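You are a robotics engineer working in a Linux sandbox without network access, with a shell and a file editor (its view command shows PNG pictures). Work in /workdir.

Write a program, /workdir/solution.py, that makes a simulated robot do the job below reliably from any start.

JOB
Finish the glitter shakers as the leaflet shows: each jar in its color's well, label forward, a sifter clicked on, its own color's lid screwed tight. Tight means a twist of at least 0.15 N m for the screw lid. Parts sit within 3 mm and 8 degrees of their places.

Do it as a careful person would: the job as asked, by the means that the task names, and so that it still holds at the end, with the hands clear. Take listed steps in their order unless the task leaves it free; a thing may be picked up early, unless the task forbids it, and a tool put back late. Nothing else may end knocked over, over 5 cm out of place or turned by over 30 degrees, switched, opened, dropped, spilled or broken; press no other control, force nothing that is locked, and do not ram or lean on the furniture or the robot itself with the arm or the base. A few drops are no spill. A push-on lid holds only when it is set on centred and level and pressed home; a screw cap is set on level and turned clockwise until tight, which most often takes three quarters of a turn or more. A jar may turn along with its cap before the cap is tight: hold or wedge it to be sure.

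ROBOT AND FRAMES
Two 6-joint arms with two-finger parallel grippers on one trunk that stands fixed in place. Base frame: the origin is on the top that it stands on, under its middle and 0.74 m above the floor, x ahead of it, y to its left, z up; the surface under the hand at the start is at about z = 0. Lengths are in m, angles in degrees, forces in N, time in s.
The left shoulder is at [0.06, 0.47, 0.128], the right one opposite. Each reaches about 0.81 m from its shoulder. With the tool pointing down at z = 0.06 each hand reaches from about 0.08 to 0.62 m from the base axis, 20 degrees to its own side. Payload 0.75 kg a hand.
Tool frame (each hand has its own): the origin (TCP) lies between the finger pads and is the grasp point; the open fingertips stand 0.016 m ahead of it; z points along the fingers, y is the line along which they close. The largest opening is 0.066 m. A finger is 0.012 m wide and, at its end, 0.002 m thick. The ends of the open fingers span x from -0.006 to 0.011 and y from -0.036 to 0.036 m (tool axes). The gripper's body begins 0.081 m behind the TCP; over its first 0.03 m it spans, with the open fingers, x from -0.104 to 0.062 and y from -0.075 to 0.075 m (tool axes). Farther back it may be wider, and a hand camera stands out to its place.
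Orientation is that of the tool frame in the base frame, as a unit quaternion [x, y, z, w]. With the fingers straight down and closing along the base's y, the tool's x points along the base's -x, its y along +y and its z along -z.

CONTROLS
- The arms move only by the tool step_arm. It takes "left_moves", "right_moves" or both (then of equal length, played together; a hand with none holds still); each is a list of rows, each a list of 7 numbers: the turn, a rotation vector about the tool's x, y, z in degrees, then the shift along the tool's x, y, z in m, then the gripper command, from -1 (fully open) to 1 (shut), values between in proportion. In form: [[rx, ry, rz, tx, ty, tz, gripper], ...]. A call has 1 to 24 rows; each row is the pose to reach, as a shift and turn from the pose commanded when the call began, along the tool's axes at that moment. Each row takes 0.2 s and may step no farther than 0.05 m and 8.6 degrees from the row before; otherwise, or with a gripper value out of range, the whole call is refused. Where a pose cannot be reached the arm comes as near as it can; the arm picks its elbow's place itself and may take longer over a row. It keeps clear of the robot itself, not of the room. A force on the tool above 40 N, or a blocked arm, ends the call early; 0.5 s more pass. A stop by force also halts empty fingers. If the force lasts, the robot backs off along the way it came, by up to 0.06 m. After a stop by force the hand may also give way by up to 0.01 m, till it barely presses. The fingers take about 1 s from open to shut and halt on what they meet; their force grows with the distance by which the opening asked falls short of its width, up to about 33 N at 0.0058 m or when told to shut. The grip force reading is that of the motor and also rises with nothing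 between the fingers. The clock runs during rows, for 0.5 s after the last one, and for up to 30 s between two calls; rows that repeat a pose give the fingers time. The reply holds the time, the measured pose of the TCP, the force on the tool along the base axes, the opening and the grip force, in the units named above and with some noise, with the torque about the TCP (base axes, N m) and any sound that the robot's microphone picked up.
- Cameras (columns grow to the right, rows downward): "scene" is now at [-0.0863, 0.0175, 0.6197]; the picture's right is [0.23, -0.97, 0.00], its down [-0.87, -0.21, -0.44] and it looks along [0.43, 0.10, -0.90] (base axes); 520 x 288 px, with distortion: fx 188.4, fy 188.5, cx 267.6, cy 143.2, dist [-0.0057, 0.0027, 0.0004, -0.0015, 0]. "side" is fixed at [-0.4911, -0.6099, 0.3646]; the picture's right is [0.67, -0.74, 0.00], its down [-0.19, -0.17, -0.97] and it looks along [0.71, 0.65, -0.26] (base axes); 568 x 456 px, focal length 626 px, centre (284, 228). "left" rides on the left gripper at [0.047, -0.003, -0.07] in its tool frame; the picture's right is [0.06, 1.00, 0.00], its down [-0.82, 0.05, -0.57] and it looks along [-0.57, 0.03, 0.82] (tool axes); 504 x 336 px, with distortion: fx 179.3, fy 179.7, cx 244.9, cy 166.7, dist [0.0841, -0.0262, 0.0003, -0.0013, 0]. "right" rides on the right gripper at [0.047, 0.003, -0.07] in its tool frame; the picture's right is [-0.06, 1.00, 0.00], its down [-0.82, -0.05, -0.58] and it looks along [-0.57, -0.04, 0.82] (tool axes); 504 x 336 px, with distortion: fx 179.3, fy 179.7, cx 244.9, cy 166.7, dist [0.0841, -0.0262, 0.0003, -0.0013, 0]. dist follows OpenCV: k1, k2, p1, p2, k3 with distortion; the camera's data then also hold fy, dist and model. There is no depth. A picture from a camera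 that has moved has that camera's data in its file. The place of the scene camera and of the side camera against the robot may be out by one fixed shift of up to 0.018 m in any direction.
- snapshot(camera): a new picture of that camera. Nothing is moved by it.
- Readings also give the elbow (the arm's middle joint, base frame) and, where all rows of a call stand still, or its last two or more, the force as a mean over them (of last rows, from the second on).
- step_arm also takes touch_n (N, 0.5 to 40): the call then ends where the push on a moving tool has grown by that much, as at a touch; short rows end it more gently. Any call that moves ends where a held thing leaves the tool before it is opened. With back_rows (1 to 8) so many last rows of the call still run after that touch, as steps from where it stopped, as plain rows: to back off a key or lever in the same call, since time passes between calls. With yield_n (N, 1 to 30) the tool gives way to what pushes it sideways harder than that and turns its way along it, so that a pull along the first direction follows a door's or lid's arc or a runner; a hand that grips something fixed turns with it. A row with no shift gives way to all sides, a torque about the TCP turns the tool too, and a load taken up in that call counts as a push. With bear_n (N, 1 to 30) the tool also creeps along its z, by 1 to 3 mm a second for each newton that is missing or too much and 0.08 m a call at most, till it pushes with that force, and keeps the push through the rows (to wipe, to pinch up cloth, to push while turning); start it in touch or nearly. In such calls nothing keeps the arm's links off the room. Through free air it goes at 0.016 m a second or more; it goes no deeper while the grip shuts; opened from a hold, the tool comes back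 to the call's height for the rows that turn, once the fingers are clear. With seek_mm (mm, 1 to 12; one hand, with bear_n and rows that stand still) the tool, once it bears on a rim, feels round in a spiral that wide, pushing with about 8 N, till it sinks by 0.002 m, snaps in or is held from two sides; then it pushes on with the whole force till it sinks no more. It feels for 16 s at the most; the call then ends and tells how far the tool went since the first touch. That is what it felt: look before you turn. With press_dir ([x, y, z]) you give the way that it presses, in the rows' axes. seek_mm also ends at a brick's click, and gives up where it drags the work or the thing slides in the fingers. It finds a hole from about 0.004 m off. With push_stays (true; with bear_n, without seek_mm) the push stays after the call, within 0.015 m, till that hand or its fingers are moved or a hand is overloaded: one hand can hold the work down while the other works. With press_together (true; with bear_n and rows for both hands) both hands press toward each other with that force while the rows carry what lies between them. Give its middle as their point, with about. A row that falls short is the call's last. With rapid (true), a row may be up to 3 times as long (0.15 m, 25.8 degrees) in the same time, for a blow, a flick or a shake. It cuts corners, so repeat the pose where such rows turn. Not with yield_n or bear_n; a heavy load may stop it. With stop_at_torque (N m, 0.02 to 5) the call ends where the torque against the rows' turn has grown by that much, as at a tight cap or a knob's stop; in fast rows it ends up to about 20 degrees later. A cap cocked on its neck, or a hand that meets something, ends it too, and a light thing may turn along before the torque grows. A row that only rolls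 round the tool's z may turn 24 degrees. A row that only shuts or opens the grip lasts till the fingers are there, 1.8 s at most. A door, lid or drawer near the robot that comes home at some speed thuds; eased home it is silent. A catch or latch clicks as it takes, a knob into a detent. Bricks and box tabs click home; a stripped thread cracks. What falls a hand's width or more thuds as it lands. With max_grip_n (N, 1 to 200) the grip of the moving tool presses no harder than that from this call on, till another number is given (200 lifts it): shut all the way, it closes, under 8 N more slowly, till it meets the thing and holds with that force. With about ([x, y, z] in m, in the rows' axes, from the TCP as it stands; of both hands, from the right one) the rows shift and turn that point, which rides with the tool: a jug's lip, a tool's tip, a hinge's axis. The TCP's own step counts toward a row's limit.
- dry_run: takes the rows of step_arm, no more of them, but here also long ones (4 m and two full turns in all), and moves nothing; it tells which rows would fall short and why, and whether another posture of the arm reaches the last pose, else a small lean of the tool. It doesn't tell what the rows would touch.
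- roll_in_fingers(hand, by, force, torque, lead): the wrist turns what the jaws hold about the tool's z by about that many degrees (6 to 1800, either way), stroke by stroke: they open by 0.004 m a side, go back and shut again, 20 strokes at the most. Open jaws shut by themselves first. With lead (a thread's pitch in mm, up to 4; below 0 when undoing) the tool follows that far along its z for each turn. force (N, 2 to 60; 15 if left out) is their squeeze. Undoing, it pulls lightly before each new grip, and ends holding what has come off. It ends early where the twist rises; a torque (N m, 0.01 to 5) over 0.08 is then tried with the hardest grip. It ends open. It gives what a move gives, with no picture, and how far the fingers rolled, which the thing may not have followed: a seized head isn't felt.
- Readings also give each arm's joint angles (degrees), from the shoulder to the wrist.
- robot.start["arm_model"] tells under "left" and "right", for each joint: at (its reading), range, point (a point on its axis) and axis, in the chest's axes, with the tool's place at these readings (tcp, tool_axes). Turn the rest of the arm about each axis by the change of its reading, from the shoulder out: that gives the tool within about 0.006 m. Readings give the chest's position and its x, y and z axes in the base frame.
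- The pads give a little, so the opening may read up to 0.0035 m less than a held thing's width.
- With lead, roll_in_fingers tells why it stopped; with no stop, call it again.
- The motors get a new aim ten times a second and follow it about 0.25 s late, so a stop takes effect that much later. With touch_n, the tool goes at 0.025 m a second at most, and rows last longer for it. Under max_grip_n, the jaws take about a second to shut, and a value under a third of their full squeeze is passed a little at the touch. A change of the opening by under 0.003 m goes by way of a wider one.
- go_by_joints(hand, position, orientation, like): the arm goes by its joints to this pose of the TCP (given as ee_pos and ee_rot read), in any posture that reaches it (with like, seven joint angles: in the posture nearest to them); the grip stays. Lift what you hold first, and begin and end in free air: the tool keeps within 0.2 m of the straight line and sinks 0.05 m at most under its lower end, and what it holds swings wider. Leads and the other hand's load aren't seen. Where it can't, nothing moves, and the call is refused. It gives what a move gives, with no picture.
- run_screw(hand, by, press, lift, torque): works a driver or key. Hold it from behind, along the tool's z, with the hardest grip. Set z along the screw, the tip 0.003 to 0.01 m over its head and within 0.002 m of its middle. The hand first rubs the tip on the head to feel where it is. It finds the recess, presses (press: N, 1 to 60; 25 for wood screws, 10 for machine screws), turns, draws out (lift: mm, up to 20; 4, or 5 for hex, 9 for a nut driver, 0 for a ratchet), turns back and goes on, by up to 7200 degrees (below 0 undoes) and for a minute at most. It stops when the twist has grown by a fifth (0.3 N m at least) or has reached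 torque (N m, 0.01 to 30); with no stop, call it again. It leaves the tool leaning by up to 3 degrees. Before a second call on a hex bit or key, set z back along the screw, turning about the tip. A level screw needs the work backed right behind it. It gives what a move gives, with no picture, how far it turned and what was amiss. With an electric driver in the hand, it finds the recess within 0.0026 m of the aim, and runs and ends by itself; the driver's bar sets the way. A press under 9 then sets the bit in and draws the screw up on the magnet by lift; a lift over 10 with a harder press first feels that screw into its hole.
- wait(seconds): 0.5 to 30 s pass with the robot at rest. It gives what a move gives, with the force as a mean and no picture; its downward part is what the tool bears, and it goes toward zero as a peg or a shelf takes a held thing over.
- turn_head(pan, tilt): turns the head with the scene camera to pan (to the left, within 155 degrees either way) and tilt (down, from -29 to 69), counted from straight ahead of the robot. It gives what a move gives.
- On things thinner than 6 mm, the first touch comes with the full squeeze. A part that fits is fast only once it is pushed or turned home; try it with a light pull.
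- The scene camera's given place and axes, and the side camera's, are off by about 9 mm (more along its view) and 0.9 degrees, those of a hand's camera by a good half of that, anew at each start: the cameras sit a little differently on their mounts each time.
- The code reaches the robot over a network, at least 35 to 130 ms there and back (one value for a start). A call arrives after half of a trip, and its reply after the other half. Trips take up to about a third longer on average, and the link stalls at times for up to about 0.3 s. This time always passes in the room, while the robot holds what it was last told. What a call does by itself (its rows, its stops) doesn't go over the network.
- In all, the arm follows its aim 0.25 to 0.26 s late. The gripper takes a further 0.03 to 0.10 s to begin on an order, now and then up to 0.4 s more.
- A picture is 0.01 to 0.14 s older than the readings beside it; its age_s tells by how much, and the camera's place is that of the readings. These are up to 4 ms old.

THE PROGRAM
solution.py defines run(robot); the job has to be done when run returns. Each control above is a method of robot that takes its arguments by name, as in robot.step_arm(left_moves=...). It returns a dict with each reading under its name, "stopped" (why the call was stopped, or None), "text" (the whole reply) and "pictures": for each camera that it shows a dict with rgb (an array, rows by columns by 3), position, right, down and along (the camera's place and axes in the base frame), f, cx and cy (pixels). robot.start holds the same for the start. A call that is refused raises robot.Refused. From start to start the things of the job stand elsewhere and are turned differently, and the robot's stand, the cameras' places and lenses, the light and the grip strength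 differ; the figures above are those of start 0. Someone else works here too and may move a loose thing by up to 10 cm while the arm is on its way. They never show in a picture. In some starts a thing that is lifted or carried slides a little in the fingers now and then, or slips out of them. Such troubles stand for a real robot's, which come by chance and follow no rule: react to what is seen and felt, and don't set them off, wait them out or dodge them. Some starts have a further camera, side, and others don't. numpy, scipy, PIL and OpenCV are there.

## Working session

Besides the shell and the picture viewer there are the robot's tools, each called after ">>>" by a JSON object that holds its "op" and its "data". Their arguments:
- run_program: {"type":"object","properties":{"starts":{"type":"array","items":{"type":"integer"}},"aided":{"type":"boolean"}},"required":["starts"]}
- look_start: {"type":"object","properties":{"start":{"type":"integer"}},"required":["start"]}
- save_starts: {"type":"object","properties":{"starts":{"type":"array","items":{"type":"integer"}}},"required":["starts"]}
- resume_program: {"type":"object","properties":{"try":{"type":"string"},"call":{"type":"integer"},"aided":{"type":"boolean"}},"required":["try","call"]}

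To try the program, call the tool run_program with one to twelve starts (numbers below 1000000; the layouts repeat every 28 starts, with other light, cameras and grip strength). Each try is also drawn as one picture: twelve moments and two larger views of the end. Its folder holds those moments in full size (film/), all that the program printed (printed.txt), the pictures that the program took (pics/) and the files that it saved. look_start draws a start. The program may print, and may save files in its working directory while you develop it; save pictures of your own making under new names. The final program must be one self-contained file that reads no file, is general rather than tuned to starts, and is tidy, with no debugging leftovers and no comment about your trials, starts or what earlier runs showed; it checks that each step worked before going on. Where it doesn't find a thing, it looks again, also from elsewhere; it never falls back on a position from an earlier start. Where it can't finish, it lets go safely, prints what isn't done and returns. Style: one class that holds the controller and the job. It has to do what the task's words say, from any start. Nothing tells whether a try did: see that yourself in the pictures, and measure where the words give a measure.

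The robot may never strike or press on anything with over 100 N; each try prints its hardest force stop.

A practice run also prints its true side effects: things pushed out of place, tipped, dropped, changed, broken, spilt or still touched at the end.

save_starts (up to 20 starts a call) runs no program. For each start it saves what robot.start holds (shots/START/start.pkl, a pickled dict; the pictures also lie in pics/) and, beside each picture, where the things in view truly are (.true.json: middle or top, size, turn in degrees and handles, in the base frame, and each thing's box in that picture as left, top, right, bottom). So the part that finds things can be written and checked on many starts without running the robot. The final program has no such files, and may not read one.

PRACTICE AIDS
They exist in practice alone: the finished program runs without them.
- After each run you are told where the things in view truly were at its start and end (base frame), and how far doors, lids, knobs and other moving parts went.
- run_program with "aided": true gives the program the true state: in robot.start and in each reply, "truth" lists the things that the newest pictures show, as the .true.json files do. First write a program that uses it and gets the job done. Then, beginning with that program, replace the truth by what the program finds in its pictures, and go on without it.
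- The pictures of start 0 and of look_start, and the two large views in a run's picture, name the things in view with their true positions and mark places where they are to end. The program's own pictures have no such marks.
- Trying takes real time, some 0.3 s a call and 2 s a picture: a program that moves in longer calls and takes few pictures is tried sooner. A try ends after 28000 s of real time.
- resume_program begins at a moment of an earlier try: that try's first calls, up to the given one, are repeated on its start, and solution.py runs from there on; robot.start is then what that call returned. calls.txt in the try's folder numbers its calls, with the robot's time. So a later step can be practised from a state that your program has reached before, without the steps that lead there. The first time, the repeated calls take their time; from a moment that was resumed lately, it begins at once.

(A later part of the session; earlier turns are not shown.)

```bash
cd /workdir; ls; wc -l parts/*.py; cat parts/p0_head.py parts/p1_geom.py parts/p2_vision.py | head -c 29000
```

```text
dev
parts
parts_011
pics
runs
shots
solution.py
start0
tmp
    96 parts/p0_head.py
   244 parts/p1_geom.py
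   255 parts/p2_vision.py
   123 parts/p3_find.py
   388 parts/p4_core.py
   189 parts/p5_survey.py
   175 parts/p6_plan.py
   124 parts/p7_look.py
   211 parts/p8_steps.py
   125 parts/p9_job.py
  1930 total
"""Finish the glitter shakers: jars into their wells, sifters clicked on, lids screwed tight.

The arms' readings and the cameras' mounts are a few millimetres and degrees off, so every
picture also calibrates the robot: the outlines of known things are fitted to it, and one least
squares problem ties all these sightings, the places of the things and the robot's errors together.
Moves are planned against a model of the table and driven with the joints' friction allowed for.
"""
from collections import Counter
from itertools import product
from types import SimpleNamespace as Record

import cv2
import numpy as np
from scipy.optimize import linear_sum_assignment
from scipy.spatial.transform import Rotation

DEG = np.pi / 180
UP = np.array([0.0, 0.0, 1.0])
HANDS = ("left", "right")
SIDE = {"left": 1, "right": -1}

# The arms. Joints: swing, shoulder, elbow, forearm roll, wrist pitch, wrist roll. The robot keeps
# each hand out of a cylinder (radius, height) round that arm's base.
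SHOULDER = {hand: np.array([0.06, 0.47 * SIDE[hand], 0.128]) for hand in HANDS}
LINKS = np.array([[0, 0, 0], [0.0595, 0, 0.3], [0, 0, 0.3], [0, 0, 0], [0, 0, 0], [0, 0, 0.2]])
JOINT_AXES = (2, 1, 1, 2, 1, 2)
JOINT_LOW = np.array([-170, -100, 23, -170, 10, -167]) * DEG
JOINT_HIGH = np.array([170, 67, 172, 170, 122, 167]) * DEG
BASE_GUARD = (0.112, 0.088)
OPEN = 0.066
TIP = 0.016

# How far off each arm may be: joint zeros, sag of shoulder and elbow, base, camera place and turn.
ARM_DOUBT = np.r_[np.array([0.6, 0.6, 0.6, 2, 0.8, 3, 0.3, 0.3]) * DEG, [0.003] * 3, [0.005] * 3, [0.6 * DEG] * 3]
SCENE_DOUBT = np.r_[[0.01] * 3, [1 * DEG] * 3]
ERRORS_OF = {"left": slice(0, 17), "right": slice(17, 34), "scene": slice(34, 40)}

# The things. Each has its origin in the middle of its foot; labels face along its -y. The wells
# follow the caddy's x in the leaflet's order of colours.
COLOURS = ("pink", "white", "green", "purple")
KINDS = ("jar", "sifter", "lid")
UPRIGHT, ON_SIDE, UPSIDE_DOWN = 0, 1, 2
CADDY = np.array([0.15, 0.042, 0.038])
WELL_HALF = 0.0219
WELL_PITCH = 0.072
WELL_FLOOR = 0.01
WELL_DEPTH = CADDY[2] - WELL_FLOOR
JAR_HALF = 0.0202
JAR_SHOULDER = 0.070
NECK_RADIUS = 0.019
HEIGHT = {"jar": 0.087, "sifter": 0.0098, "lid": 0.021}
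RADIUS = {"jar": 0.0149, "sifter": 0.0179, "lid": 0.0215}
SEAT_HEIGHT = {"jar": 0.0, "sifter": 0.079, "lid": 0.071}
SHEET = np.array([[0.21, -0.094, 0.003], [0.21, 0.05, 0.265]])
TRAYS = ((0.1, 0.145), (0.1, 0.1))
TRAY_FLOOR = 0.004
TRAY_RIM = 0.01

# The twist at which a lid is left, well over the 0.15 N m asked for, the least turn that its
# thread takes, and how far it sinks for each radian.
TIGHT = 0.25
LEAST_TURN = 200 * DEG
LEAD = 0.003 / (2 * np.pi)

# How they look: tints against the table's, a label's tint against its jar's, the heights of its three
# lines of print and of the gaps round them, and the least merit with which an outline has to fit.
TINT = {"pink": [0.47, 0.17], "white": [0.1, 0.02], "green": [-0.35, -0.13], "purple": [0.3, 0.45]}
LABEL_TINT = {"pink": [-0.3, -0.22], "white": [0.045, -0.078], "green": [0.4, 0.0], "purple": [-0.08, -0.4]}
PRINT_HEIGHTS = np.array([32.5, 37.5, 42.5, 47, 51, 54.5, 58.5]) / 1000
LEAST_MERIT = {"jar": 0.35, "sifter": 0.54, "lid": 0.54}

# How each kind of part is held: its width, what the fingers read on it, the point of the tool that
# lies on its axis, that point's height over its foot (and a higher one, to clear a rim), and how far
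# over its grip the hand takes a look.
WIDTH = {"jar": 2 * JAR_HALF, "sifter": 2 * RADIUS["sifter"], "lid": 2 * RADIUS["lid"]}
GRIPPED = {"jar": 0.0403, "sifter": 0.0345, "lid": 0.0411}
GRIP_POINT = {"jar": [0.002, 0, 0.004], "sifter": [0.004, 0, TIP], "lid": [0.001, 0, TIP]}
GRIP_HEIGHTS = {"jar": [0.054, 0.061], "sifter": [0.0025, 0.007], "lid": [0.005, 0.011]}
HOVER = {"jar": 0.06, "sifter": 0.035, "lid": 0.04}

# How far the fingers may lean from a part's axis when it stands, lies or is upside down, and the
# shift from a part's seat at which the hand's camera sees that seat past the part.
PITCHES = ((0, 10, 18, 26, 34, 42, -12, -22, -32, -42), (35, 42, 48, 55, -35, -42, -48, -55), (132, 138, -132, -138))
PEEK = {"jar": [-0.03, 0, -0.1], "sifter": [-0.03, 0, -0.05], "lid": [-0.03, 0, -0.05]}

# Where a part is tried, in the tool's axes from where it seems to belong, until it goes in or over.
PROBES = np.array([[0, 0, 0], [2, 0, 0], [-2, 0, 0], [1, 1.7, 0], [-1, -1.7, 0], [1, -1.7, 0], [-1, 1.7, 0]]) / 1000

# Views of the table for each hand: degrees inward round its shoulder, radius, degrees of wrist turn.
PARKED = (-70, 0.3, 0)
SWEEP = ((-18, 0.34, 90), (-15, 0.26, 125), (0, 0.38, 125), (3, 0.34, 90), (25, 0.34, 90), (50, 0.34, 90),
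         (72, 0.34, 90), (90, 0.2, 125), (76, 0.38, 0), (105, 0.2, -90), (120, 0.26, -90), (80, 0.35, -90),
         (55, 0.36, -90), (50, 0.43, 0), (30, 0.48, -45), (30, 0.36, -90), (22, 0.43, 0), (5, 0.36, -90))
TABLE = np.array([[-0.1, -0.64], [0.74, 0.66]])


# ---------------------------------------------------------------------------------------------
# Geometry and kinematics


def turn(axis, angle):
    """Rotation matrices about the x, y or z axis (0, 1, 2), for one angle or an array of them."""
    angle = np.asarray(angle, float)
    i, j = (axis + 1) % 3, (axis + 2) % 3
    out = np.zeros(angle.shape + (3, 3))
    out[..., axis, axis] = 1
    out[..., i, i] = out[..., j, j] = np.cos(angle)
    out[..., j, i] = np.sin(angle)
    out[..., i, j] = -np.sin(angle)
    return out


def rotation(vector):
    return Rotation.from_rotvec(vector).as_matrix()


def rotation_vector(matrix):
    return Rotation.from_matrix(matrix).as_rotvec()


def transposed(matrix):
    return np.swapaxes(matrix, -1, -2)


def apply(matrix, vector):
    return (matrix @ np.asarray(vector, float)[..., None])[..., 0]


def norm(vector):
    return np.linalg.norm(vector, axis=-1)


def wrap(angle, period=2 * np.pi):
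    return (angle + period / 2) % period - period / 2


def heading(angle):
    return np.stack([np.cos(angle), np.sin(angle), np.zeros_like(angle)], -1)


def bearing(vector):
    return np.arctan2(vector[..., 1], vector[..., 0])


def downward(yaw, pitch=0.0):
    """Tool axes with the fingers down and the camera looking along yaw; pitch leans them that way."""
    return turn(2, yaw) @ turn(1, np.pi - np.asarray(pitch))


def yaw_of(tool):
    return wrap(bearing(tool[..., 1]) - np.pi / 2)


def forward(joints):
    """Place and axes of the tool, and a point and the axis of each joint, from the shoulder."""
    axes, place = np.eye(3), np.zeros(joints.shape[:-1] + (3,))
    points, lines = [], []
    for k, axis in enumerate(JOINT_AXES):
        axes = axes @ turn(axis, joints[..., k])
        points.append(place)
        lines.append(axes[..., axis])
        place = place + axes @ LINKS[k]
    return place, axes, np.stack(points, -2), np.stack(lines, -2)


def inverse(place, axes):
    """Joint angles, elbow up, for a tool pose given from the shoulder."""
    wrist = place - apply(axes, LINKS[5])
    upper, fore = norm(LINKS[1]), norm(LINKS[2])
    crank = np.arctan2(LINKS[1, 0], LINKS[1, 2])
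    bend = np.arccos(np.clip((norm(wrist) ** 2 - upper**2 - fore**2) / (2 * upper * fore), -1, 1))
    lean = np.arctan2(norm(wrist[..., :2]), wrist[..., 2])
    shoulder = lean - crank - np.arctan2(fore * np.sin(bend), upper + fore * np.cos(bend))
    rest = transposed(turn(2, bearing(wrist)) @ turn(1, shoulder + bend + crank)) @ axes
    return np.stack([bearing(wrist), shoulder, bend + crank, bearing(rest[..., 2]),
                     np.arccos(np.clip(rest[..., 2, 2], -1, 1)), np.arctan2(rest[..., 2, 1], -rest[..., 2, 0])], -1)


def levers(joints):
    """How far the arm's weight hangs out from the shoulder and from the elbow, each up to about 1."""
    elbow = np.sin(joints[..., 1] + joints[..., 2])
    return np.stack([0.6 * np.sin(joints[..., 1] + 0.2) + 0.45 * elbow, elbow], -1)


def joint_errors(joints, errors):
    out = np.zeros_like(joints) + errors[:6]
    out[..., 1:3] += levers(joints) * errors[6:8]
    return out


def route(start, goal, centre, step):
    """Poses from one to another, swinging round the shoulder, so the wrist never rolls past its end."""
    ends = []
    for place, axes in (start, goal):
        out, yaw = place - centre, yaw_of(axes)
        ends.append(np.r_[bearing(out), norm(out[:2]), out[2], wrap(yaw - bearing(out)),
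                          rotation_vector(downward(yaw).T @ axes)])
    change = ends[1] - ends[0]
    length = norm([change[0] * max(ends[0][1], ends[1][1]), change[1], change[2]])
    angle = norm([change[0] + change[3], *change[4:]])
    count = int(np.ceil(max(length / step, angle / min(7 * DEG, step * 5), 1)))
    way = ends[0] + change * np.arange(1, count + 1)[:, None] / count
    places = centre + heading(way[:, 0]) * way[:, 1:2] + UP * way[:, 2:3]
    return places, downward(way[:, 0] + way[:, 3]) @ rotation(way[:, 4:])


def station(hand, inward, radius, wrist, height):
    """A pose over the table, fingers down, given in degrees round that hand's shoulder."""
    toward = -SIDE[hand] * inward * DEG
    return SHOULDER[hand] * [1, 1, 0] + heading(toward) * radius + UP * height, downward(toward - SIDE[hand] * wrist * DEG)


def upright(yaw, tip=UPRIGHT):
    """A thing's axes: tipped by quarter turns toward its x, then turned by its yaw."""
    return turn(2, yaw) @ turn(1, tip * np.pi / 2)


def hold_for(kind, tool, height):
    """A part's place and axes in the frame of a tool with these axes that grips it at that height."""
    return GRIP_POINT[kind] - height * tool[2], tool.T


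def tool_for(hold, place, axes):
    """The pose of the tool when the part that it so holds has that place and those axes."""
    tool = axes @ transposed(hold[1])
    return place - apply(tool, hold[0]), tool


def solid(centre, axes, half, rounding=0.0):
    """A box whose upright edges are rounded; with no width of its own it is a cylinder."""
    return np.r_[centre, np.ravel(axes), half, rounding]


def cylinder(foot, radius, height):
    return solid(foot + UP * height / 2, np.eye(3), [0, 0, height / 2], radius)


def rod(start, end, radius):
    along = (end - start) / norm(end - start)
    axes = turn(2, bearing(along)) @ turn(1, np.arccos(along[2]))
    return solid((start + end) / 2, axes, [0, 0, norm(end - start) / 2], radius)


def distance_to(solids, points):
    """Distance from each point to the nearest of the solids, below zero inside one."""
    nearest = np.full(points.shape[:-1], np.inf)
    for body in solids:
        out = np.abs((points - body[:3]) @ body[3:12].reshape(3, 3)) - body[12:15]
        x, y, z = out[..., 0], out[..., 1], out[..., 2]
        side = np.hypot(np.maximum(x, 0), np.maximum(y, 0)) + np.minimum(np.maximum(x, y), 0) - body[15]
        apart = np.hypot(np.maximum(side, 0), np.maximum(z, 0)) + np.minimum(np.maximum(side, z), 0)
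        nearest = np.minimum(nearest, apart)
    return nearest


def near(solids, points, reach):
    """Those of the solids that may come within reach of any of the points."""
    low, high = points.reshape(-1, 3).min(0), points.reshape(-1, 3).max(0)
    return [body for body in solids if norm(np.clip(body[:3], low, high) - body[:3]) < norm(body[12:15]) + body[15] + reach]


def hand_balls(gap):
    """Balls (x, y, z, radius) in the tool frame that cover the fingers, the gripper and its cameras."""
    balls = []
    for side in (-1, 1):
        for rise in (0.0015, 0.008, 0.016, 0.027, 0.042, 0.06, 0.08):
            taper = min(rise, 0.06)
            radius = 0.0012 + 0.27 * taper
            front, back = 0.0102 + 0.17 * taper - radius, -0.0025 - 0.35 * taper + radius
            for x in np.linspace(back, front, 3 if rise < 0.02 else 2):
                balls.append([x, side * (gap / 2 + radius), TIP - rise, radius])
        balls += [[x, side * y, -0.1, 0.02] for x in (-0.018, 0.018) for y in (0.02, 0.057)]
        balls += [[-0.085, side * 0.01, -0.102, 0.022], [-0.085, side * 0.01, -0.125, 0.024]]
    balls += [[0.05, 0, -0.078, 0.014], [-0.05, 0, -0.125, 0.02], [0, 0, -0.14, 0.04], [0, 0, -0.2, 0.042]]
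    return np.array(balls)


def part_balls(kind):
    """Balls that cover a carried part, in its own frame."""
    if kind == "jar":
        return np.array([[x, y, z, 0.007] for x in (-0.0142, 0.0142) for y in (-0.0142, 0.0142)
                         for z in (0.007, 0.025, 0.045, 0.063)] + [[0, 0, 0.072, 0.017]])
    rim = heading(np.arange(8) * np.pi / 4) * (RADIUS[kind] - 0.005)
    return np.array([[x, y, z, 0.005] for x, y, _ in rim for z in (0.005, HEIGHT[kind] - 0.005)])


def axes_of(thing):
    return upright(thing.yaw, thing.tip)


def middle_of(thing):
    return thing.place + axes_of(thing)[:, 2] * HEIGHT[thing.kind] / 2


def resting(kind, tip, spot, yaw, colour=None):
    """A part that rests with its middle over that spot."""
    part = Record(kind=kind, tip=tip, yaw=yaw, colour=colour, place=np.zeros(3), seat=None)
    rise = WIDTH[kind] / 2 if tip == ON_SIDE else HEIGHT[kind] / 2
    part.place = spot + UP * rise - middle_of(part)
    return part


def part_solids(kind, place, axes, margin=0.0):
    middle, half = place + axes[:, 2] * HEIGHT[kind] / 2, [0, 0, HEIGHT[kind] / 2]
    if kind != "jar":
        return [solid(middle, axes, half, RADIUS[kind] + margin)]
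    body = [JAR_HALF - 0.003, JAR_HALF - 0.003, JAR_SHOULDER / 2]
    return [solid(place + axes[:, 2] * body[2], axes, body, 0.003 + margin), solid(middle, axes, half, NECK_RADIUS + margin)]


def solids_of(thing):
    axes = axes_of(thing)
    if thing.kind == "caddy":
        return [solid(thing.place + UP * CADDY[2] / 2, axes, CADDY * [1, 1, 0.5])]
    if thing.kind == "tray":
        x, y = np.array(thing.half) - 0.002
        rims = [([side * x, 0], [0.002, y]) for side in (-1, 1)] + [([0, side * y], [x, 0.002]) for side in (-1, 1)]
        return [solid(thing.place + axes @ [*at, TRAY_RIM / 2], axes, [*half, TRAY_RIM / 2]) for at, half in rims]
    if thing.kind == "leaflet":
        (half, front, _), rise = SHEET[0], SHEET[1] - SHEET[0]
        sheet = solid(thing.place + axes @ (SHEET.mean(0) * [0, 1, 1]), axes @ turn(0, -np.arctan2(*rise[1:])),
                      [half, 0.003, norm(rise) / 2])
        return [sheet, solid(thing.place, axes, [half, -front, 0.003]),
                solid(thing.place + axes @ [0, 0.05, 0.1], axes, [half, 0.045, 0.1])]
    return part_solids(thing.kind, thing.place, axes)


def footprint(thing):
    return solid(thing.place, axes_of(thing), [*thing.half, 0.05])


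def robot_solids():
    """The camera post and the arms' bases."""
    out = [cylinder(np.zeros(3), 0.048, 0.06), rod(np.array([0, 0, 0.05]), np.array([-0.14, 0, 0.6]), 0.025)]
    for shoulder in SHOULDER.values():
        foot = shoulder * [1, 1, 0]
        out += [cylinder(foot, 0.105, 0.01), cylinder(foot, 0.072, 0.08), cylinder(foot, 0.05, 0.17)]
    return out


# ---------------------------------------------------------------------------------------------
# Pictures and outlines. An outline is an array of points, each with the direction of its edge.


REVERSED = np.array([1, 1, 1, -1, -1, -1])


def make_view(name, picture):
    """A picture with its camera's data and a map of the directions of its edges."""
    rgb = np.asarray(picture["rgb"], np.float32)
    axes = Rotation.from_matrix(np.array([picture["right"], picture["down"], picture["along"]]).T).as_matrix()
    place = np.array(picture["position"], float)
    view = Record(name=name, smooth=cv2.GaussianBlur(rgb, (0, 0), 0.6), place=place, axes=axes,
                  focal=np.array([picture["f"], picture.get("fy", picture["f"])]),
                  centre=np.array([picture["cx"], picture["cy"]]) - 0.25,
                  dist=np.array(picture.get("dist", np.zeros(5)), float), clear=np.ones(rgb.shape[:2], bool))
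    view.grain = edge_directions(view.smooth)
    colours = view.smooth[::4, ::4].reshape(-1, 3)
    view.cast = np.median(tint(colours[colours.min(1) > np.percentile(colours.min(1), 70)]), 0)
    return view


def edge_directions(image, faint=0.12):
    """Per pixel, the doubled angle of the colour gradient as a vector: about 1 long on a clear edge."""
    level = np.log(image + 20)
    across, down = cv2.Sobel(level, cv2.CV_32F, 1, 0), cv2.Sobel(level, cv2.CV_32F, 0, 1)
    xx, xy, yy = (across * across).sum(2), (across * down).sum(2), (down * down).sum(2)
    return np.dstack([xx - yy, 2 * xy]) / (xx + yy + faint)[..., None]


def doubled(normals):
    x, y = normals[..., 0], normals[..., 1]
    return np.stack([x * x - y * y, 2 * x * y], -1)


def project(view, points):
    """Pixels of points in the base frame; those behind the camera or far aside land off the picture."""
    local = (points - view.place) @ view.axes
    depth = np.maximum(local[..., 2], 1e-4)
    x, y = local[..., 0] / depth, local[..., 1] / depth
    k1, k2, p1, p2, k3 = view.dist
    r2 = np.minimum(x * x + y * y, 3.0)
    gain = 1 + r2 * (k1 + r2 * (k2 + r2 * k3))
    bent = np.stack([x * gain + 2 * p1 * x * y + p2 * (r2 + 2 * x * x),
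                     y * gain + 2 * p2 * x * y + p1 * (r2 + 2 * y * y)], -1)
    return np.where(local[..., 2:] > 0.005, np.clip(bent * view.focal + view.centre, -3000, 3000), -3000)


def sample(image, pixels):
    """The image's values at pixels (any array of column, row), between pixel centres as well."""
    flat = pixels.reshape(-1, 2).astype(np.float32)
    padded = np.zeros((len(flat) // 1024 * 1024 + 1024, 2), np.float32)
    padded[:len(flat)] = flat
    out = cv2.remap(image, padded.reshape(-1, 1024, 2), None, cv2.INTER_LINEAR, borderMode=cv2.BORDER_REPLICATE)
    channels = 1 if image.ndim == 2 else image.shape[2]
    return out.reshape(-1, channels)[:len(flat)].reshape(pixels.shape[:-1] + image.shape[2:])


def in_picture(view, pixels):
    rows, columns = view.clear.shape
    u, v = np.round(pixels[..., 0]).astype(int), np.round(pixels[..., 1]).astype(int)
    inside = (u > 2) & (u < columns - 3) & (v > 2) & (v < rows - 3)
    return inside & view.clear[np.clip(v, 0, rows - 1), np.clip(u, 0, columns - 1)]


def hidden(eye, points, solids):
    """Which points have one of the solids between them and the eye."""
    out = np.zeros(points.shape[:-1], bool)
    for body in near(solids, np.vstack([points.reshape(-1, 3), eye]), 0):
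        axes = body[3:12].reshape(3, 3)
        start, ray = (points - body[:3]) @ axes, (eye - points) @ axes + 1e-9
        half = body[12:15] + [body[15], body[15], 0]
        low, high = (-half - start) / ray, (half - start) / ray
        enter = np.maximum(np.minimum(low, high).max(-1), 0)
        leave = np.minimum(np.maximum(low, high).min(-1), 1)
        through = leave > enter + 1e-3
        if not body[12]:
            closest = -(start[..., :2] * ray[..., :2]).sum(-1) / (ray[..., :2] ** 2).sum(-1)
            through &= norm(start[..., :2] + np.clip(closest, enter, leave)[..., None] * ray[..., :2]) < body[15]
        out |= through
    return out


def line(start, end, step, margin=0.08):
    start, end = np.array(start, float), np.array(end, float)
    share = np.linspace(margin, 1 - margin, max(3, int(norm(end - start) / step)))[:, None]
    return np.c_[start + (end - start) * share, np.tile((end - start) / norm(end - start), (len(share), 1))]


def loop(corners, step):
    return np.vstack([line(a, b, step) for a, b in zip(corners, np.roll(corners, -1, 0))])


def rectangle(half_x, half_y, z, step, x=0.0):
    return loop([[x - half_x, -half_y, z], [x + half_x, -half_y, z], [x + half_x, half_y, z], [x - half_x, half_y, z]],
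                step)


def ring(radius, z, count=36):
    angles = np.arange(count) * 2 * np.pi / count
    return np.c_[heading(angles) * radius + UP * z, heading(angles + np.pi / 2)]


def well_offset(index):
    return np.array([WELL_PITCH * (index - 1.5), 0, 0])


def jar_body(eye):
    """The silhouette of a jar's body, a box with rounded edges, seen from eye (in the jar's frame)."""
    fillet, half = 0.003, np.array([JAR_HALF, JAR_HALF, JAR_SHOULDER / 2])
    middle, edges = UP * half[2], []
    for along, first, second in (np.roll(np.eye(3), k, 0) for k in range(3)):
        for a, b in ((first, second), (first, -second), (-first, second), (-first, -second)):
            if ((eye - middle) @ a > half @ first) != ((eye - middle) @ b > half @ second):
                edge = line(middle + (a + b - along) * (half - fillet), middle + (a + b + along) * (half - fillet), 0.005)
                normal = np.cross(along, eye - edge[:, :3])
                sign = np.sign(normal @ (a + b))[:, None]
                edges.append(np.c_[edge[:, :3] + fillet * sign * normal / norm(normal)[:, None], edge[:, 3:] * sign])
    body = np.vstack(edges)
    return body[~hidden(eye, body[:, :3], [cylinder(UP * JAR_SHOULDER, NECK_RADIUS + 0.001, 0.017)])]


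def drum(eye, radius, height):
    """The silhouette of a cylinder: an arc of each end, and the two sides that join them."""
    ends = [ring(radius, 0) * REVERSED, ring(radius, height)]
    edges = [end[(end[:, :2] @ eye[:2] > radius**2) != beyond] for end, beyond in zip(ends, (eye[2] < 0, eye[2] > height))]
    for side in (-1, 1) if norm(eye[:2]) > radius else ():
        foot = radius * heading(bearing(eye) + side * np.arccos(radius / norm(eye[:2])))
        edges.append(line(*[foot, foot + UP * height][::-side], 0.003))
    return np.vstack(edges)


def outline(thing, eye):
    """The edges by which a thing is known, in its own frame, seen from eye in that frame."""
    if thing.kind == "caddy":
        wells = [rectangle(WELL_HALF, WELL_HALF, CADDY[2], 0.006, well_offset(k)[0]) * REVERSED
                 for k in range(4)]
        return np.vstack([rectangle(*CADDY, 0.007)] + wells)
    if thing.kind == "tray":
        edges = rectangle(*thing.half, TRAY_RIM - 0.0005, 0.012)
        edges[np.cross(eye - edges[:, :3], edges[:, 3:])[:, 2] > 0, 2] = 0.003
        return edges
    if thing.kind == "leaflet":
        foot, top = SHEET
        return loop([foot * [-1, 1, 1], foot, top, top * [-1, 1, 1]], 0.012)
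    if thing.kind == "jar":
        mouth = ring(RADIUS["jar"], HEIGHT["jar"])
        return np.vstack([mouth[(mouth[:, :2] @ eye[:2] > 0) | (eye[2] > HEIGHT["jar"])], jar_body(eye)])
    if thing.tip == ON_SIDE:
        return drum(eye, RADIUS[thing.kind], HEIGHT[thing.kind])
    if thing.tip == UPSIDE_DOWN:
        return ring(RADIUS[thing.kind], 0) * REVERSED
    return ring(RADIUS[thing.kind], HEIGHT[thing.kind])


def finger_corners(gap, side, length):
    """A finger's silhouette in the tool frame: up its outer edge, its two tip corners, up its inner edge."""
    outer, inner = np.array([0.0091, 0, 0.0161]), np.array([-0.0009, -0.0002, 0.0156])
    corners = np.array([outer + length * np.array([0.169, 0.54, -1]), outer,
                        inner, inner + length * np.array([-0.365, 0.102, -1])])
    return (corners + [0, gap / 2, 0]) * [1, side, 1]


def finger_outline(gap):
    corners = [finger_corners(gap, side, 0.02)[::side] for side in (-1, 1)]
    return np.vstack([line(a, b, 0.0018, 0.15) for finger in corners for a, b in zip(finger, finger[1:])])


def mask_fingers(view, tool, gap, margin):
    covered = np.zeros(view.clear.shape, np.uint8)
    rows, columns = covered.shape
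    for side in (-1, 1):
        shape = project(view, finger_corners(gap, side, 0.05) @ tool[1].T + tool[0])
        inner = shape[3] + 3 * (shape[3] - shape[2])
        border = columns / 2 + side * columns
        shape = np.vstack([[border, shape[0, 1]], shape, inner, [border, 2 * rows]])
        cv2.fillPoly(covered, [np.round(shape).astype(np.int32)], 1)
    view.clear = cv2.dilate(covered, np.ones((2 * margin + 1,) * 2, np.uint8)) == 0


def drawn(view, edges, place, axes):
    """Where an outline at that pose lies in the picture: its points, pixels and their normals."""
    points = apply(axes[..., None, :, :], edges[:, :3]) + place[..., None, :]
    pixels = project(view, points)
    along = project(view, points + 1e-4 * apply(axes[..., None, :, :], edges[:, 3:])) - pixels
    return points, pixels, along[..., ::-1] * [-1, 1] / (norm(along)[..., None] + 1e-12)


def agreement(view, edges, places, axes, blur):
    """How well the picture's edges follow an outline at each of many poses, from about 0 to 1."""
    grain = cv2.GaussianBlur(view.grain, (0, 0), blur) if blur else view.grain
    _, pixels, normals = drawn(view, edges, places, axes)
    return ((sample(grain, pixels) * doubled(normals)).sum(-1) * in_picture(view, pixels)).mean(-1)


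def nearest_edges(view, pixels, normals, reach):
    """Along each normal, the offset of the clearest colour step within reach, and its strength."""
    steps = np.arange(-reach - 1, reach + 1.01, 0.5)
    across = pixels[:, None] + steps[:, None] * normals[:, None]
    along = normals[:, None, ::-1] * [-1, 1]
    profile = sum(sample(view.smooth, across + k * along) for k in (-1, 0, 1)) / 3
    slope = norm(profile[:, 2:] - profile[:, :-2])
    before, here, after = slope[:, :-2], slope[:, 1:-1], slope[:, 2:]
    merit = np.where((here >= after) & (here > before), np.sqrt(here) * np.exp(-0.5 * (steps[2:-2] / reach) ** 2), 0)
    best = (np.arange(len(pixels)), merit.argmax(1))
    shift = (before - after)[best] / np.minimum((before - 2 * here + after)[best], -1e-6)
    return steps[2:-2][best[1]] + 0.25 * np.clip(shift, -1, 1), np.where(merit[best] > 0, here[best], 0)


def fit_outline(view, edges, place, axes, doubt, reaches=(3, 2, 1.5, 1.5)):
    """Move an outline onto the picture's edges, by about doubt (shift and turn) at most.

    Gives the pose, the share of the outline that found an edge, and what the picture alone says
    about the pose as weights and pull: a further change d costs d.weights.d - 2 pull.d.
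    """
    stiffness = np.diag(1 / np.r_[doubt, 0.2] ** 2)
    moved = np.zeros(7)
    for reach in reaches:
        _, pixels, normals = drawn(view, edges, place, axes)
        offsets, strength = nearest_edges(view, pixels, normals, reach)
        targets = pixels + offsets[:, None] * normals
        trust = in_picture(view, pixels) * strength**2 / (strength**2 + 5**2)
        for _ in range(3):
            points = edges[:, :3] @ axes.T + place
            pixels = project(view, points)
            misses = ((targets - pixels) * normals).sum(1) - moved[6]
            slopes = ((project(view, points + 1e-5 * np.eye(3)[:, None]) - pixels) * normals).sum(2).T / 1e-5
            slopes = np.c_[slopes, np.cross(points - place, slopes), np.ones(len(points))]
            weighted = slopes.T * trust / (1 + (misses / (0.4 * reach)) ** 2) ** 2 / 0.4**2
            weights, pull = weighted @ slopes, weighted @ misses
            step = np.linalg.solve(weights + stiffness, pull - stiffness @ moved)
            place, axes, moved = place + step[:3], rotation(step[3:6]) @ axes, moved + step
    pull = pull - weights @ step
    bloom = weights[:6, 6] / (weights[6, 6] + stiffness[6, 6])
    share = np.mean((np.abs(misses) < 0.8) & (trust > 0.35))
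    return Record(place=place, axes=axes, share=share, merit=(share + agreement(view, edges, place, axes, 0)) / 2,
                  weights=weights[:6, :6] - np.outer(bloom, weights[6, :6]),
                  pull=pull[:6] - bloom * (pull[6] - stiffness[6, 6] * moved[6]))


def best_place(view, edges, place, axes, reach):
    """The place, up to reach aside on the same level, at which an outline fits best."""
    step = max(norm(place - view.place) / view.focal[0], reach / 14)
    steps = step * np.arange(-np.ceil(reach / step), np.ceil(reach / step) + 1)
    shifts = np.stack(np.meshgrid(steps, steps, [0]), -1).reshape(-1, 3)
    merit = agreement(view, edges, place + shifts, axes, 0.7)
    return place + shifts[np.argmax(merit - 0.06 * (norm(shifts) / steps[-1]) ** 2)]


def tint(colours):
    """Red and blue against green, on a log scale: the same in bright and in dim light."""
    level = np.log(colours + 12)
    return level[..., [0, 2]] - level[..., 1:2]
```

```bash
cd /workdir; cat dev/trace.py; cat dev/drops.py
```

```text
def nm(t): return t.kind[:3] + (t.colour or '')[:2] + ('' if not getattr(t, 'tip', 0) else '@%d' % t.tip)
TN = {'jar': 'glitter jar', 'sifter': 'sifter', 'lid': 'screw lid', 'caddy': 'shaker caddy'}
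class Traced(ShakerJob):
    def say(s, *a): print('#%d %.0fs' % (len(s.robot.log), s.state['time']), *a, flush=True)
    def true(s, kind, p, flat=False):
        T = [t for t in s.robot.truth or [] if t['name'] == TN[kind]]
        return min(T, key=lambda t: norm((np.array(t['centre']) - p) * [1, 1, 0.3]), default=None)
    def survey(s):
        super().survey(); s.say('survey', [a.fingers_known for a in s.arms.values()], ' '.join('%s(%.0f,%.0f)' % (nm(t), *(t.place[:2] * 1e3)) for t in s.things), 'heaps', len(s.heaps))
    def fit(s, view, thing, reach):
        s.lastfit = super().fit(view, thing, reach); return s.lastfit
    def locate(s, view, thing, reach):
        p = thing.place.copy(); ok = super().locate(view, thing, reach); f = s.lastfit
        s.say('  locate', nm(thing), ok, f and '%.2f' % f.merit, (thing.place - p) * 1e3, 'z %.1f' % (thing.place[2] * 1e3)); return ok
    def see_load(s, view):
        arm = s.arms[view.name]; h = arm.hold; super().see_load(view); k = arm.hold; s.delta = (k[0] - h[0]) * 1e3
        s.say('  load', 'UNSEEN' if k is h else '', s.delta)
    def line_up(s, hand, index, yaw):
        s.index = index; return super().line_up(hand, index, yaw)
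    def offset(s, hand, axes):
        part, index = s.arms[hand].load, s.index; foot, fr = s.load_pose(hand)
        a = s.true(part.kind, foot + UP * HEIGHT[part.kind] / 2)
        under = KINDS[KINDS.index(part.kind) - 1] if part.kind != 'jar' else 'caddy'
        b = s.true(under, s.caddy.place if under == 'caddy' else s.seat_of(under, index) + UP * HEIGHT[under] / 2)
        if a and b:
            c = np.array(b['centre']) + (turn(2, b['yaw'] * DEG) @ well_offset(index) if under == 'caddy' else 0)
            s.say('  TRUE', part.kind, hand, 'off', ((np.array(a['centre']) - c) @ axes)[:2] * 1e3, 'gap %.0f' % ((a['foot_top_z'][0] - b['foot_top_z'][1]) * 1e3), 'tilt', a['tilt'], 'yaw %.0f' % (wrap((a['yaw'] - b['yaw']) * DEG) / DEG) if under == 'caddy' else '', 'load', s.delta)
    def take(s, part, grip):
        s.say('TAKE', nm(part), grip.hand, 'for', s.errand, 'gap %.0f h %.1f pitch %.0f' % (grip.gap * 1e3, grip.height * 1e3, np.arccos(-np.clip(grip.hold[1][2, 2], -1, 1)) / DEG), part.place * 1e3); return super().take(part, grip)
    def shut_on(s, hand, kind):
        ok = super().shut_on(hand, kind); s.say('  shut', ok, '%.1f' % (s.gap(hand) * 1e3), 'gf %.0f' % s.state[hand + '_grip_force']); return ok
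    def lower(s, hand, place, axes, heights):
        if list(heights) == [-0.003]: s.offset(hand, axes)
        r = super().lower(hand, place, axes, heights); s.say('  lower', np.array(heights) * 1e3, 'off', (s.pose(hand)[0] - place) @ axes * [1e3, 1e3, -1e3], 'Fz %.1f' % s.state[hand + '_wrist_force'][2], 'snap' * ('heard' in s.state['text'])); return r
    def roll(s, hand, angle, pace, *a, **k):
        j = s.read_joints(hand)[5]; r = super().roll(hand, angle, pace, *a, **k)
        s.say('  roll %.0f got %.1f' % (angle / DEG, (s.read_joints(hand)[5] - j) / DEG), 'z %.1f' % (s.pose(hand)[0][2] * 1e3), 'T', np.array(r[hand + '_torque']), 'F', np.array(r[hand + '_wrist_force']), 'gap %.1f' % (s.gap(hand) * 1e3), 'STOP' * bool(r['stopped']), [l for l in r['text'].split('\n') if 'heard' in l] or ''); return r
    def screw(s, hand, lid):
        super().screw(hand, lid); s.say('  TIGHT after %.0f' % (lid.turned / DEG), s.true('lid', lid.place), s.true('caddy', lid.place)); s.last = hand, lid
    def stand(s, hand, stood): s.say('STAND', nm(stood), stood.place * 1e3); return super().stand(hand, stood)
    def deliver(s, hand, index): s.say('DELIVER', index); return super().deliver(hand, index)
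    def look_for_label(s, jar):
        s.say('LABEL', nm(jar), jar.label); super().look_for_label(jar); s.say('  label', jar.label)
    def forget(s, part): s.say('  forget', nm(part)); super().forget(part)
    def take_stock(s, views, region):
        super().take_stock(views, region); s.say('  stock', len(views), ' '.join('%s(%.0f,%.0f)' % (nm(t), *(t.place[:2] * 1e3)) for t in s.loose_parts()))
    def recover(s, trouble):
        s.say('TROUBLE', trouble); s.notes.append('#%d %s' % (len(s.robot.log), trouble))
        if len(s.notes) > MOST_TROUBLES: raise SystemError('too many troubles')
        super().recover(trouble)
    def fetch(s, *a):
        pickle.dump({k: v for k, v in vars(s).items() if k not in ('robot', 'state')}, open('state%04d.pkl' % len(s.robot.log), 'wb'))
        return super().fetch(*a)
MOST_TROUBLES = 8
def main(J):
    J.work(); J.finish()
def run(robot):
    import sys
    so = sys.stdout; sys.stdout = open('out.txt', 'w')
    r = Rec(robot); J = Traced(r); J.notes = []
    try: main(J)
    except Exception: traceback.print_exc(file=so, limit=-2); traceback.print_exc(file=sys.stdout)
    sys.stdout.close(); sys.stdout = so
    print(sum(t.home for t in J.things), 'home;', '; '.join(J.notes)[:400])
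    r.save(errors=J.errors)

class Dropper(Traced):
    """Test of the recovery: lets each of some parts fall once on its way."""
    rng = np.random.default_rng(); dropped = Counter(); armed = False
    def deliver(s, hand, index):
        kind = s.arms[hand].load.kind
        s.armed = (kind, index) not in s.dropped and s.tries[kind, index] < 3 and index in s.which[kind]
        s.key = kind, index
        return super().deliver(hand, index)
    def step_through(s, hand, goals):
        arm = s.arms[hand]
        if not (s.armed and arm.load and len(goals) > 3): return super().step_through(hand, goals)
        s.armed = False; s.dropped[s.key] += 1; k = s.rng.integers(1, len(goals) - 1)
        super().step_through(hand, goals[:k]); s.say('DROP', arm.load.kind, s.load_pose(hand)[0] * 1e3)
        arm.grip = 1 - 2 * (WIDTH[arm.load.kind] + 0.002) / OPEN; load, arm.load = arm.load, None
        try: super().step_through(hand, goals[k:k + 4])
        except Trouble: pass
        arm.load = load; s.set_gap(hand, 0)
    def take_stock(s, views, region):
        super().take_stock(views, region)
        s.say('  truth', [(t['name'][-3:], t['centre'], t['tilt']) for t in s.robot.truth or [] if t['name'] in TN.values() and t.get('tilt', 0) > 6])
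        for part in s.loose_parts():
            t = s.true(part.kind, middle_of(part))
            if part.kind != 'jar' and t and t['tilt'] > 150 and norm(t['centre'] - middle_of(part)) < 0.01 and part.tip == UPRIGHT:
                r = resting(part.kind, UPSIDE_DOWN, s.floor_under(part.place), 0.0); s.set_place(part, r.place, 0.0, UPSIDE_DOWN, 0.003); s.say('  FLIPPED', nm(part), part.place)
MOST_TROUBLES = 20
Traced0, Traced = Traced, Dropper
Dropper.which = {'jar': (1, 3), 'sifter': (0, 1, 2, 3), 'lid': (0, 1, 2, 3)}
```

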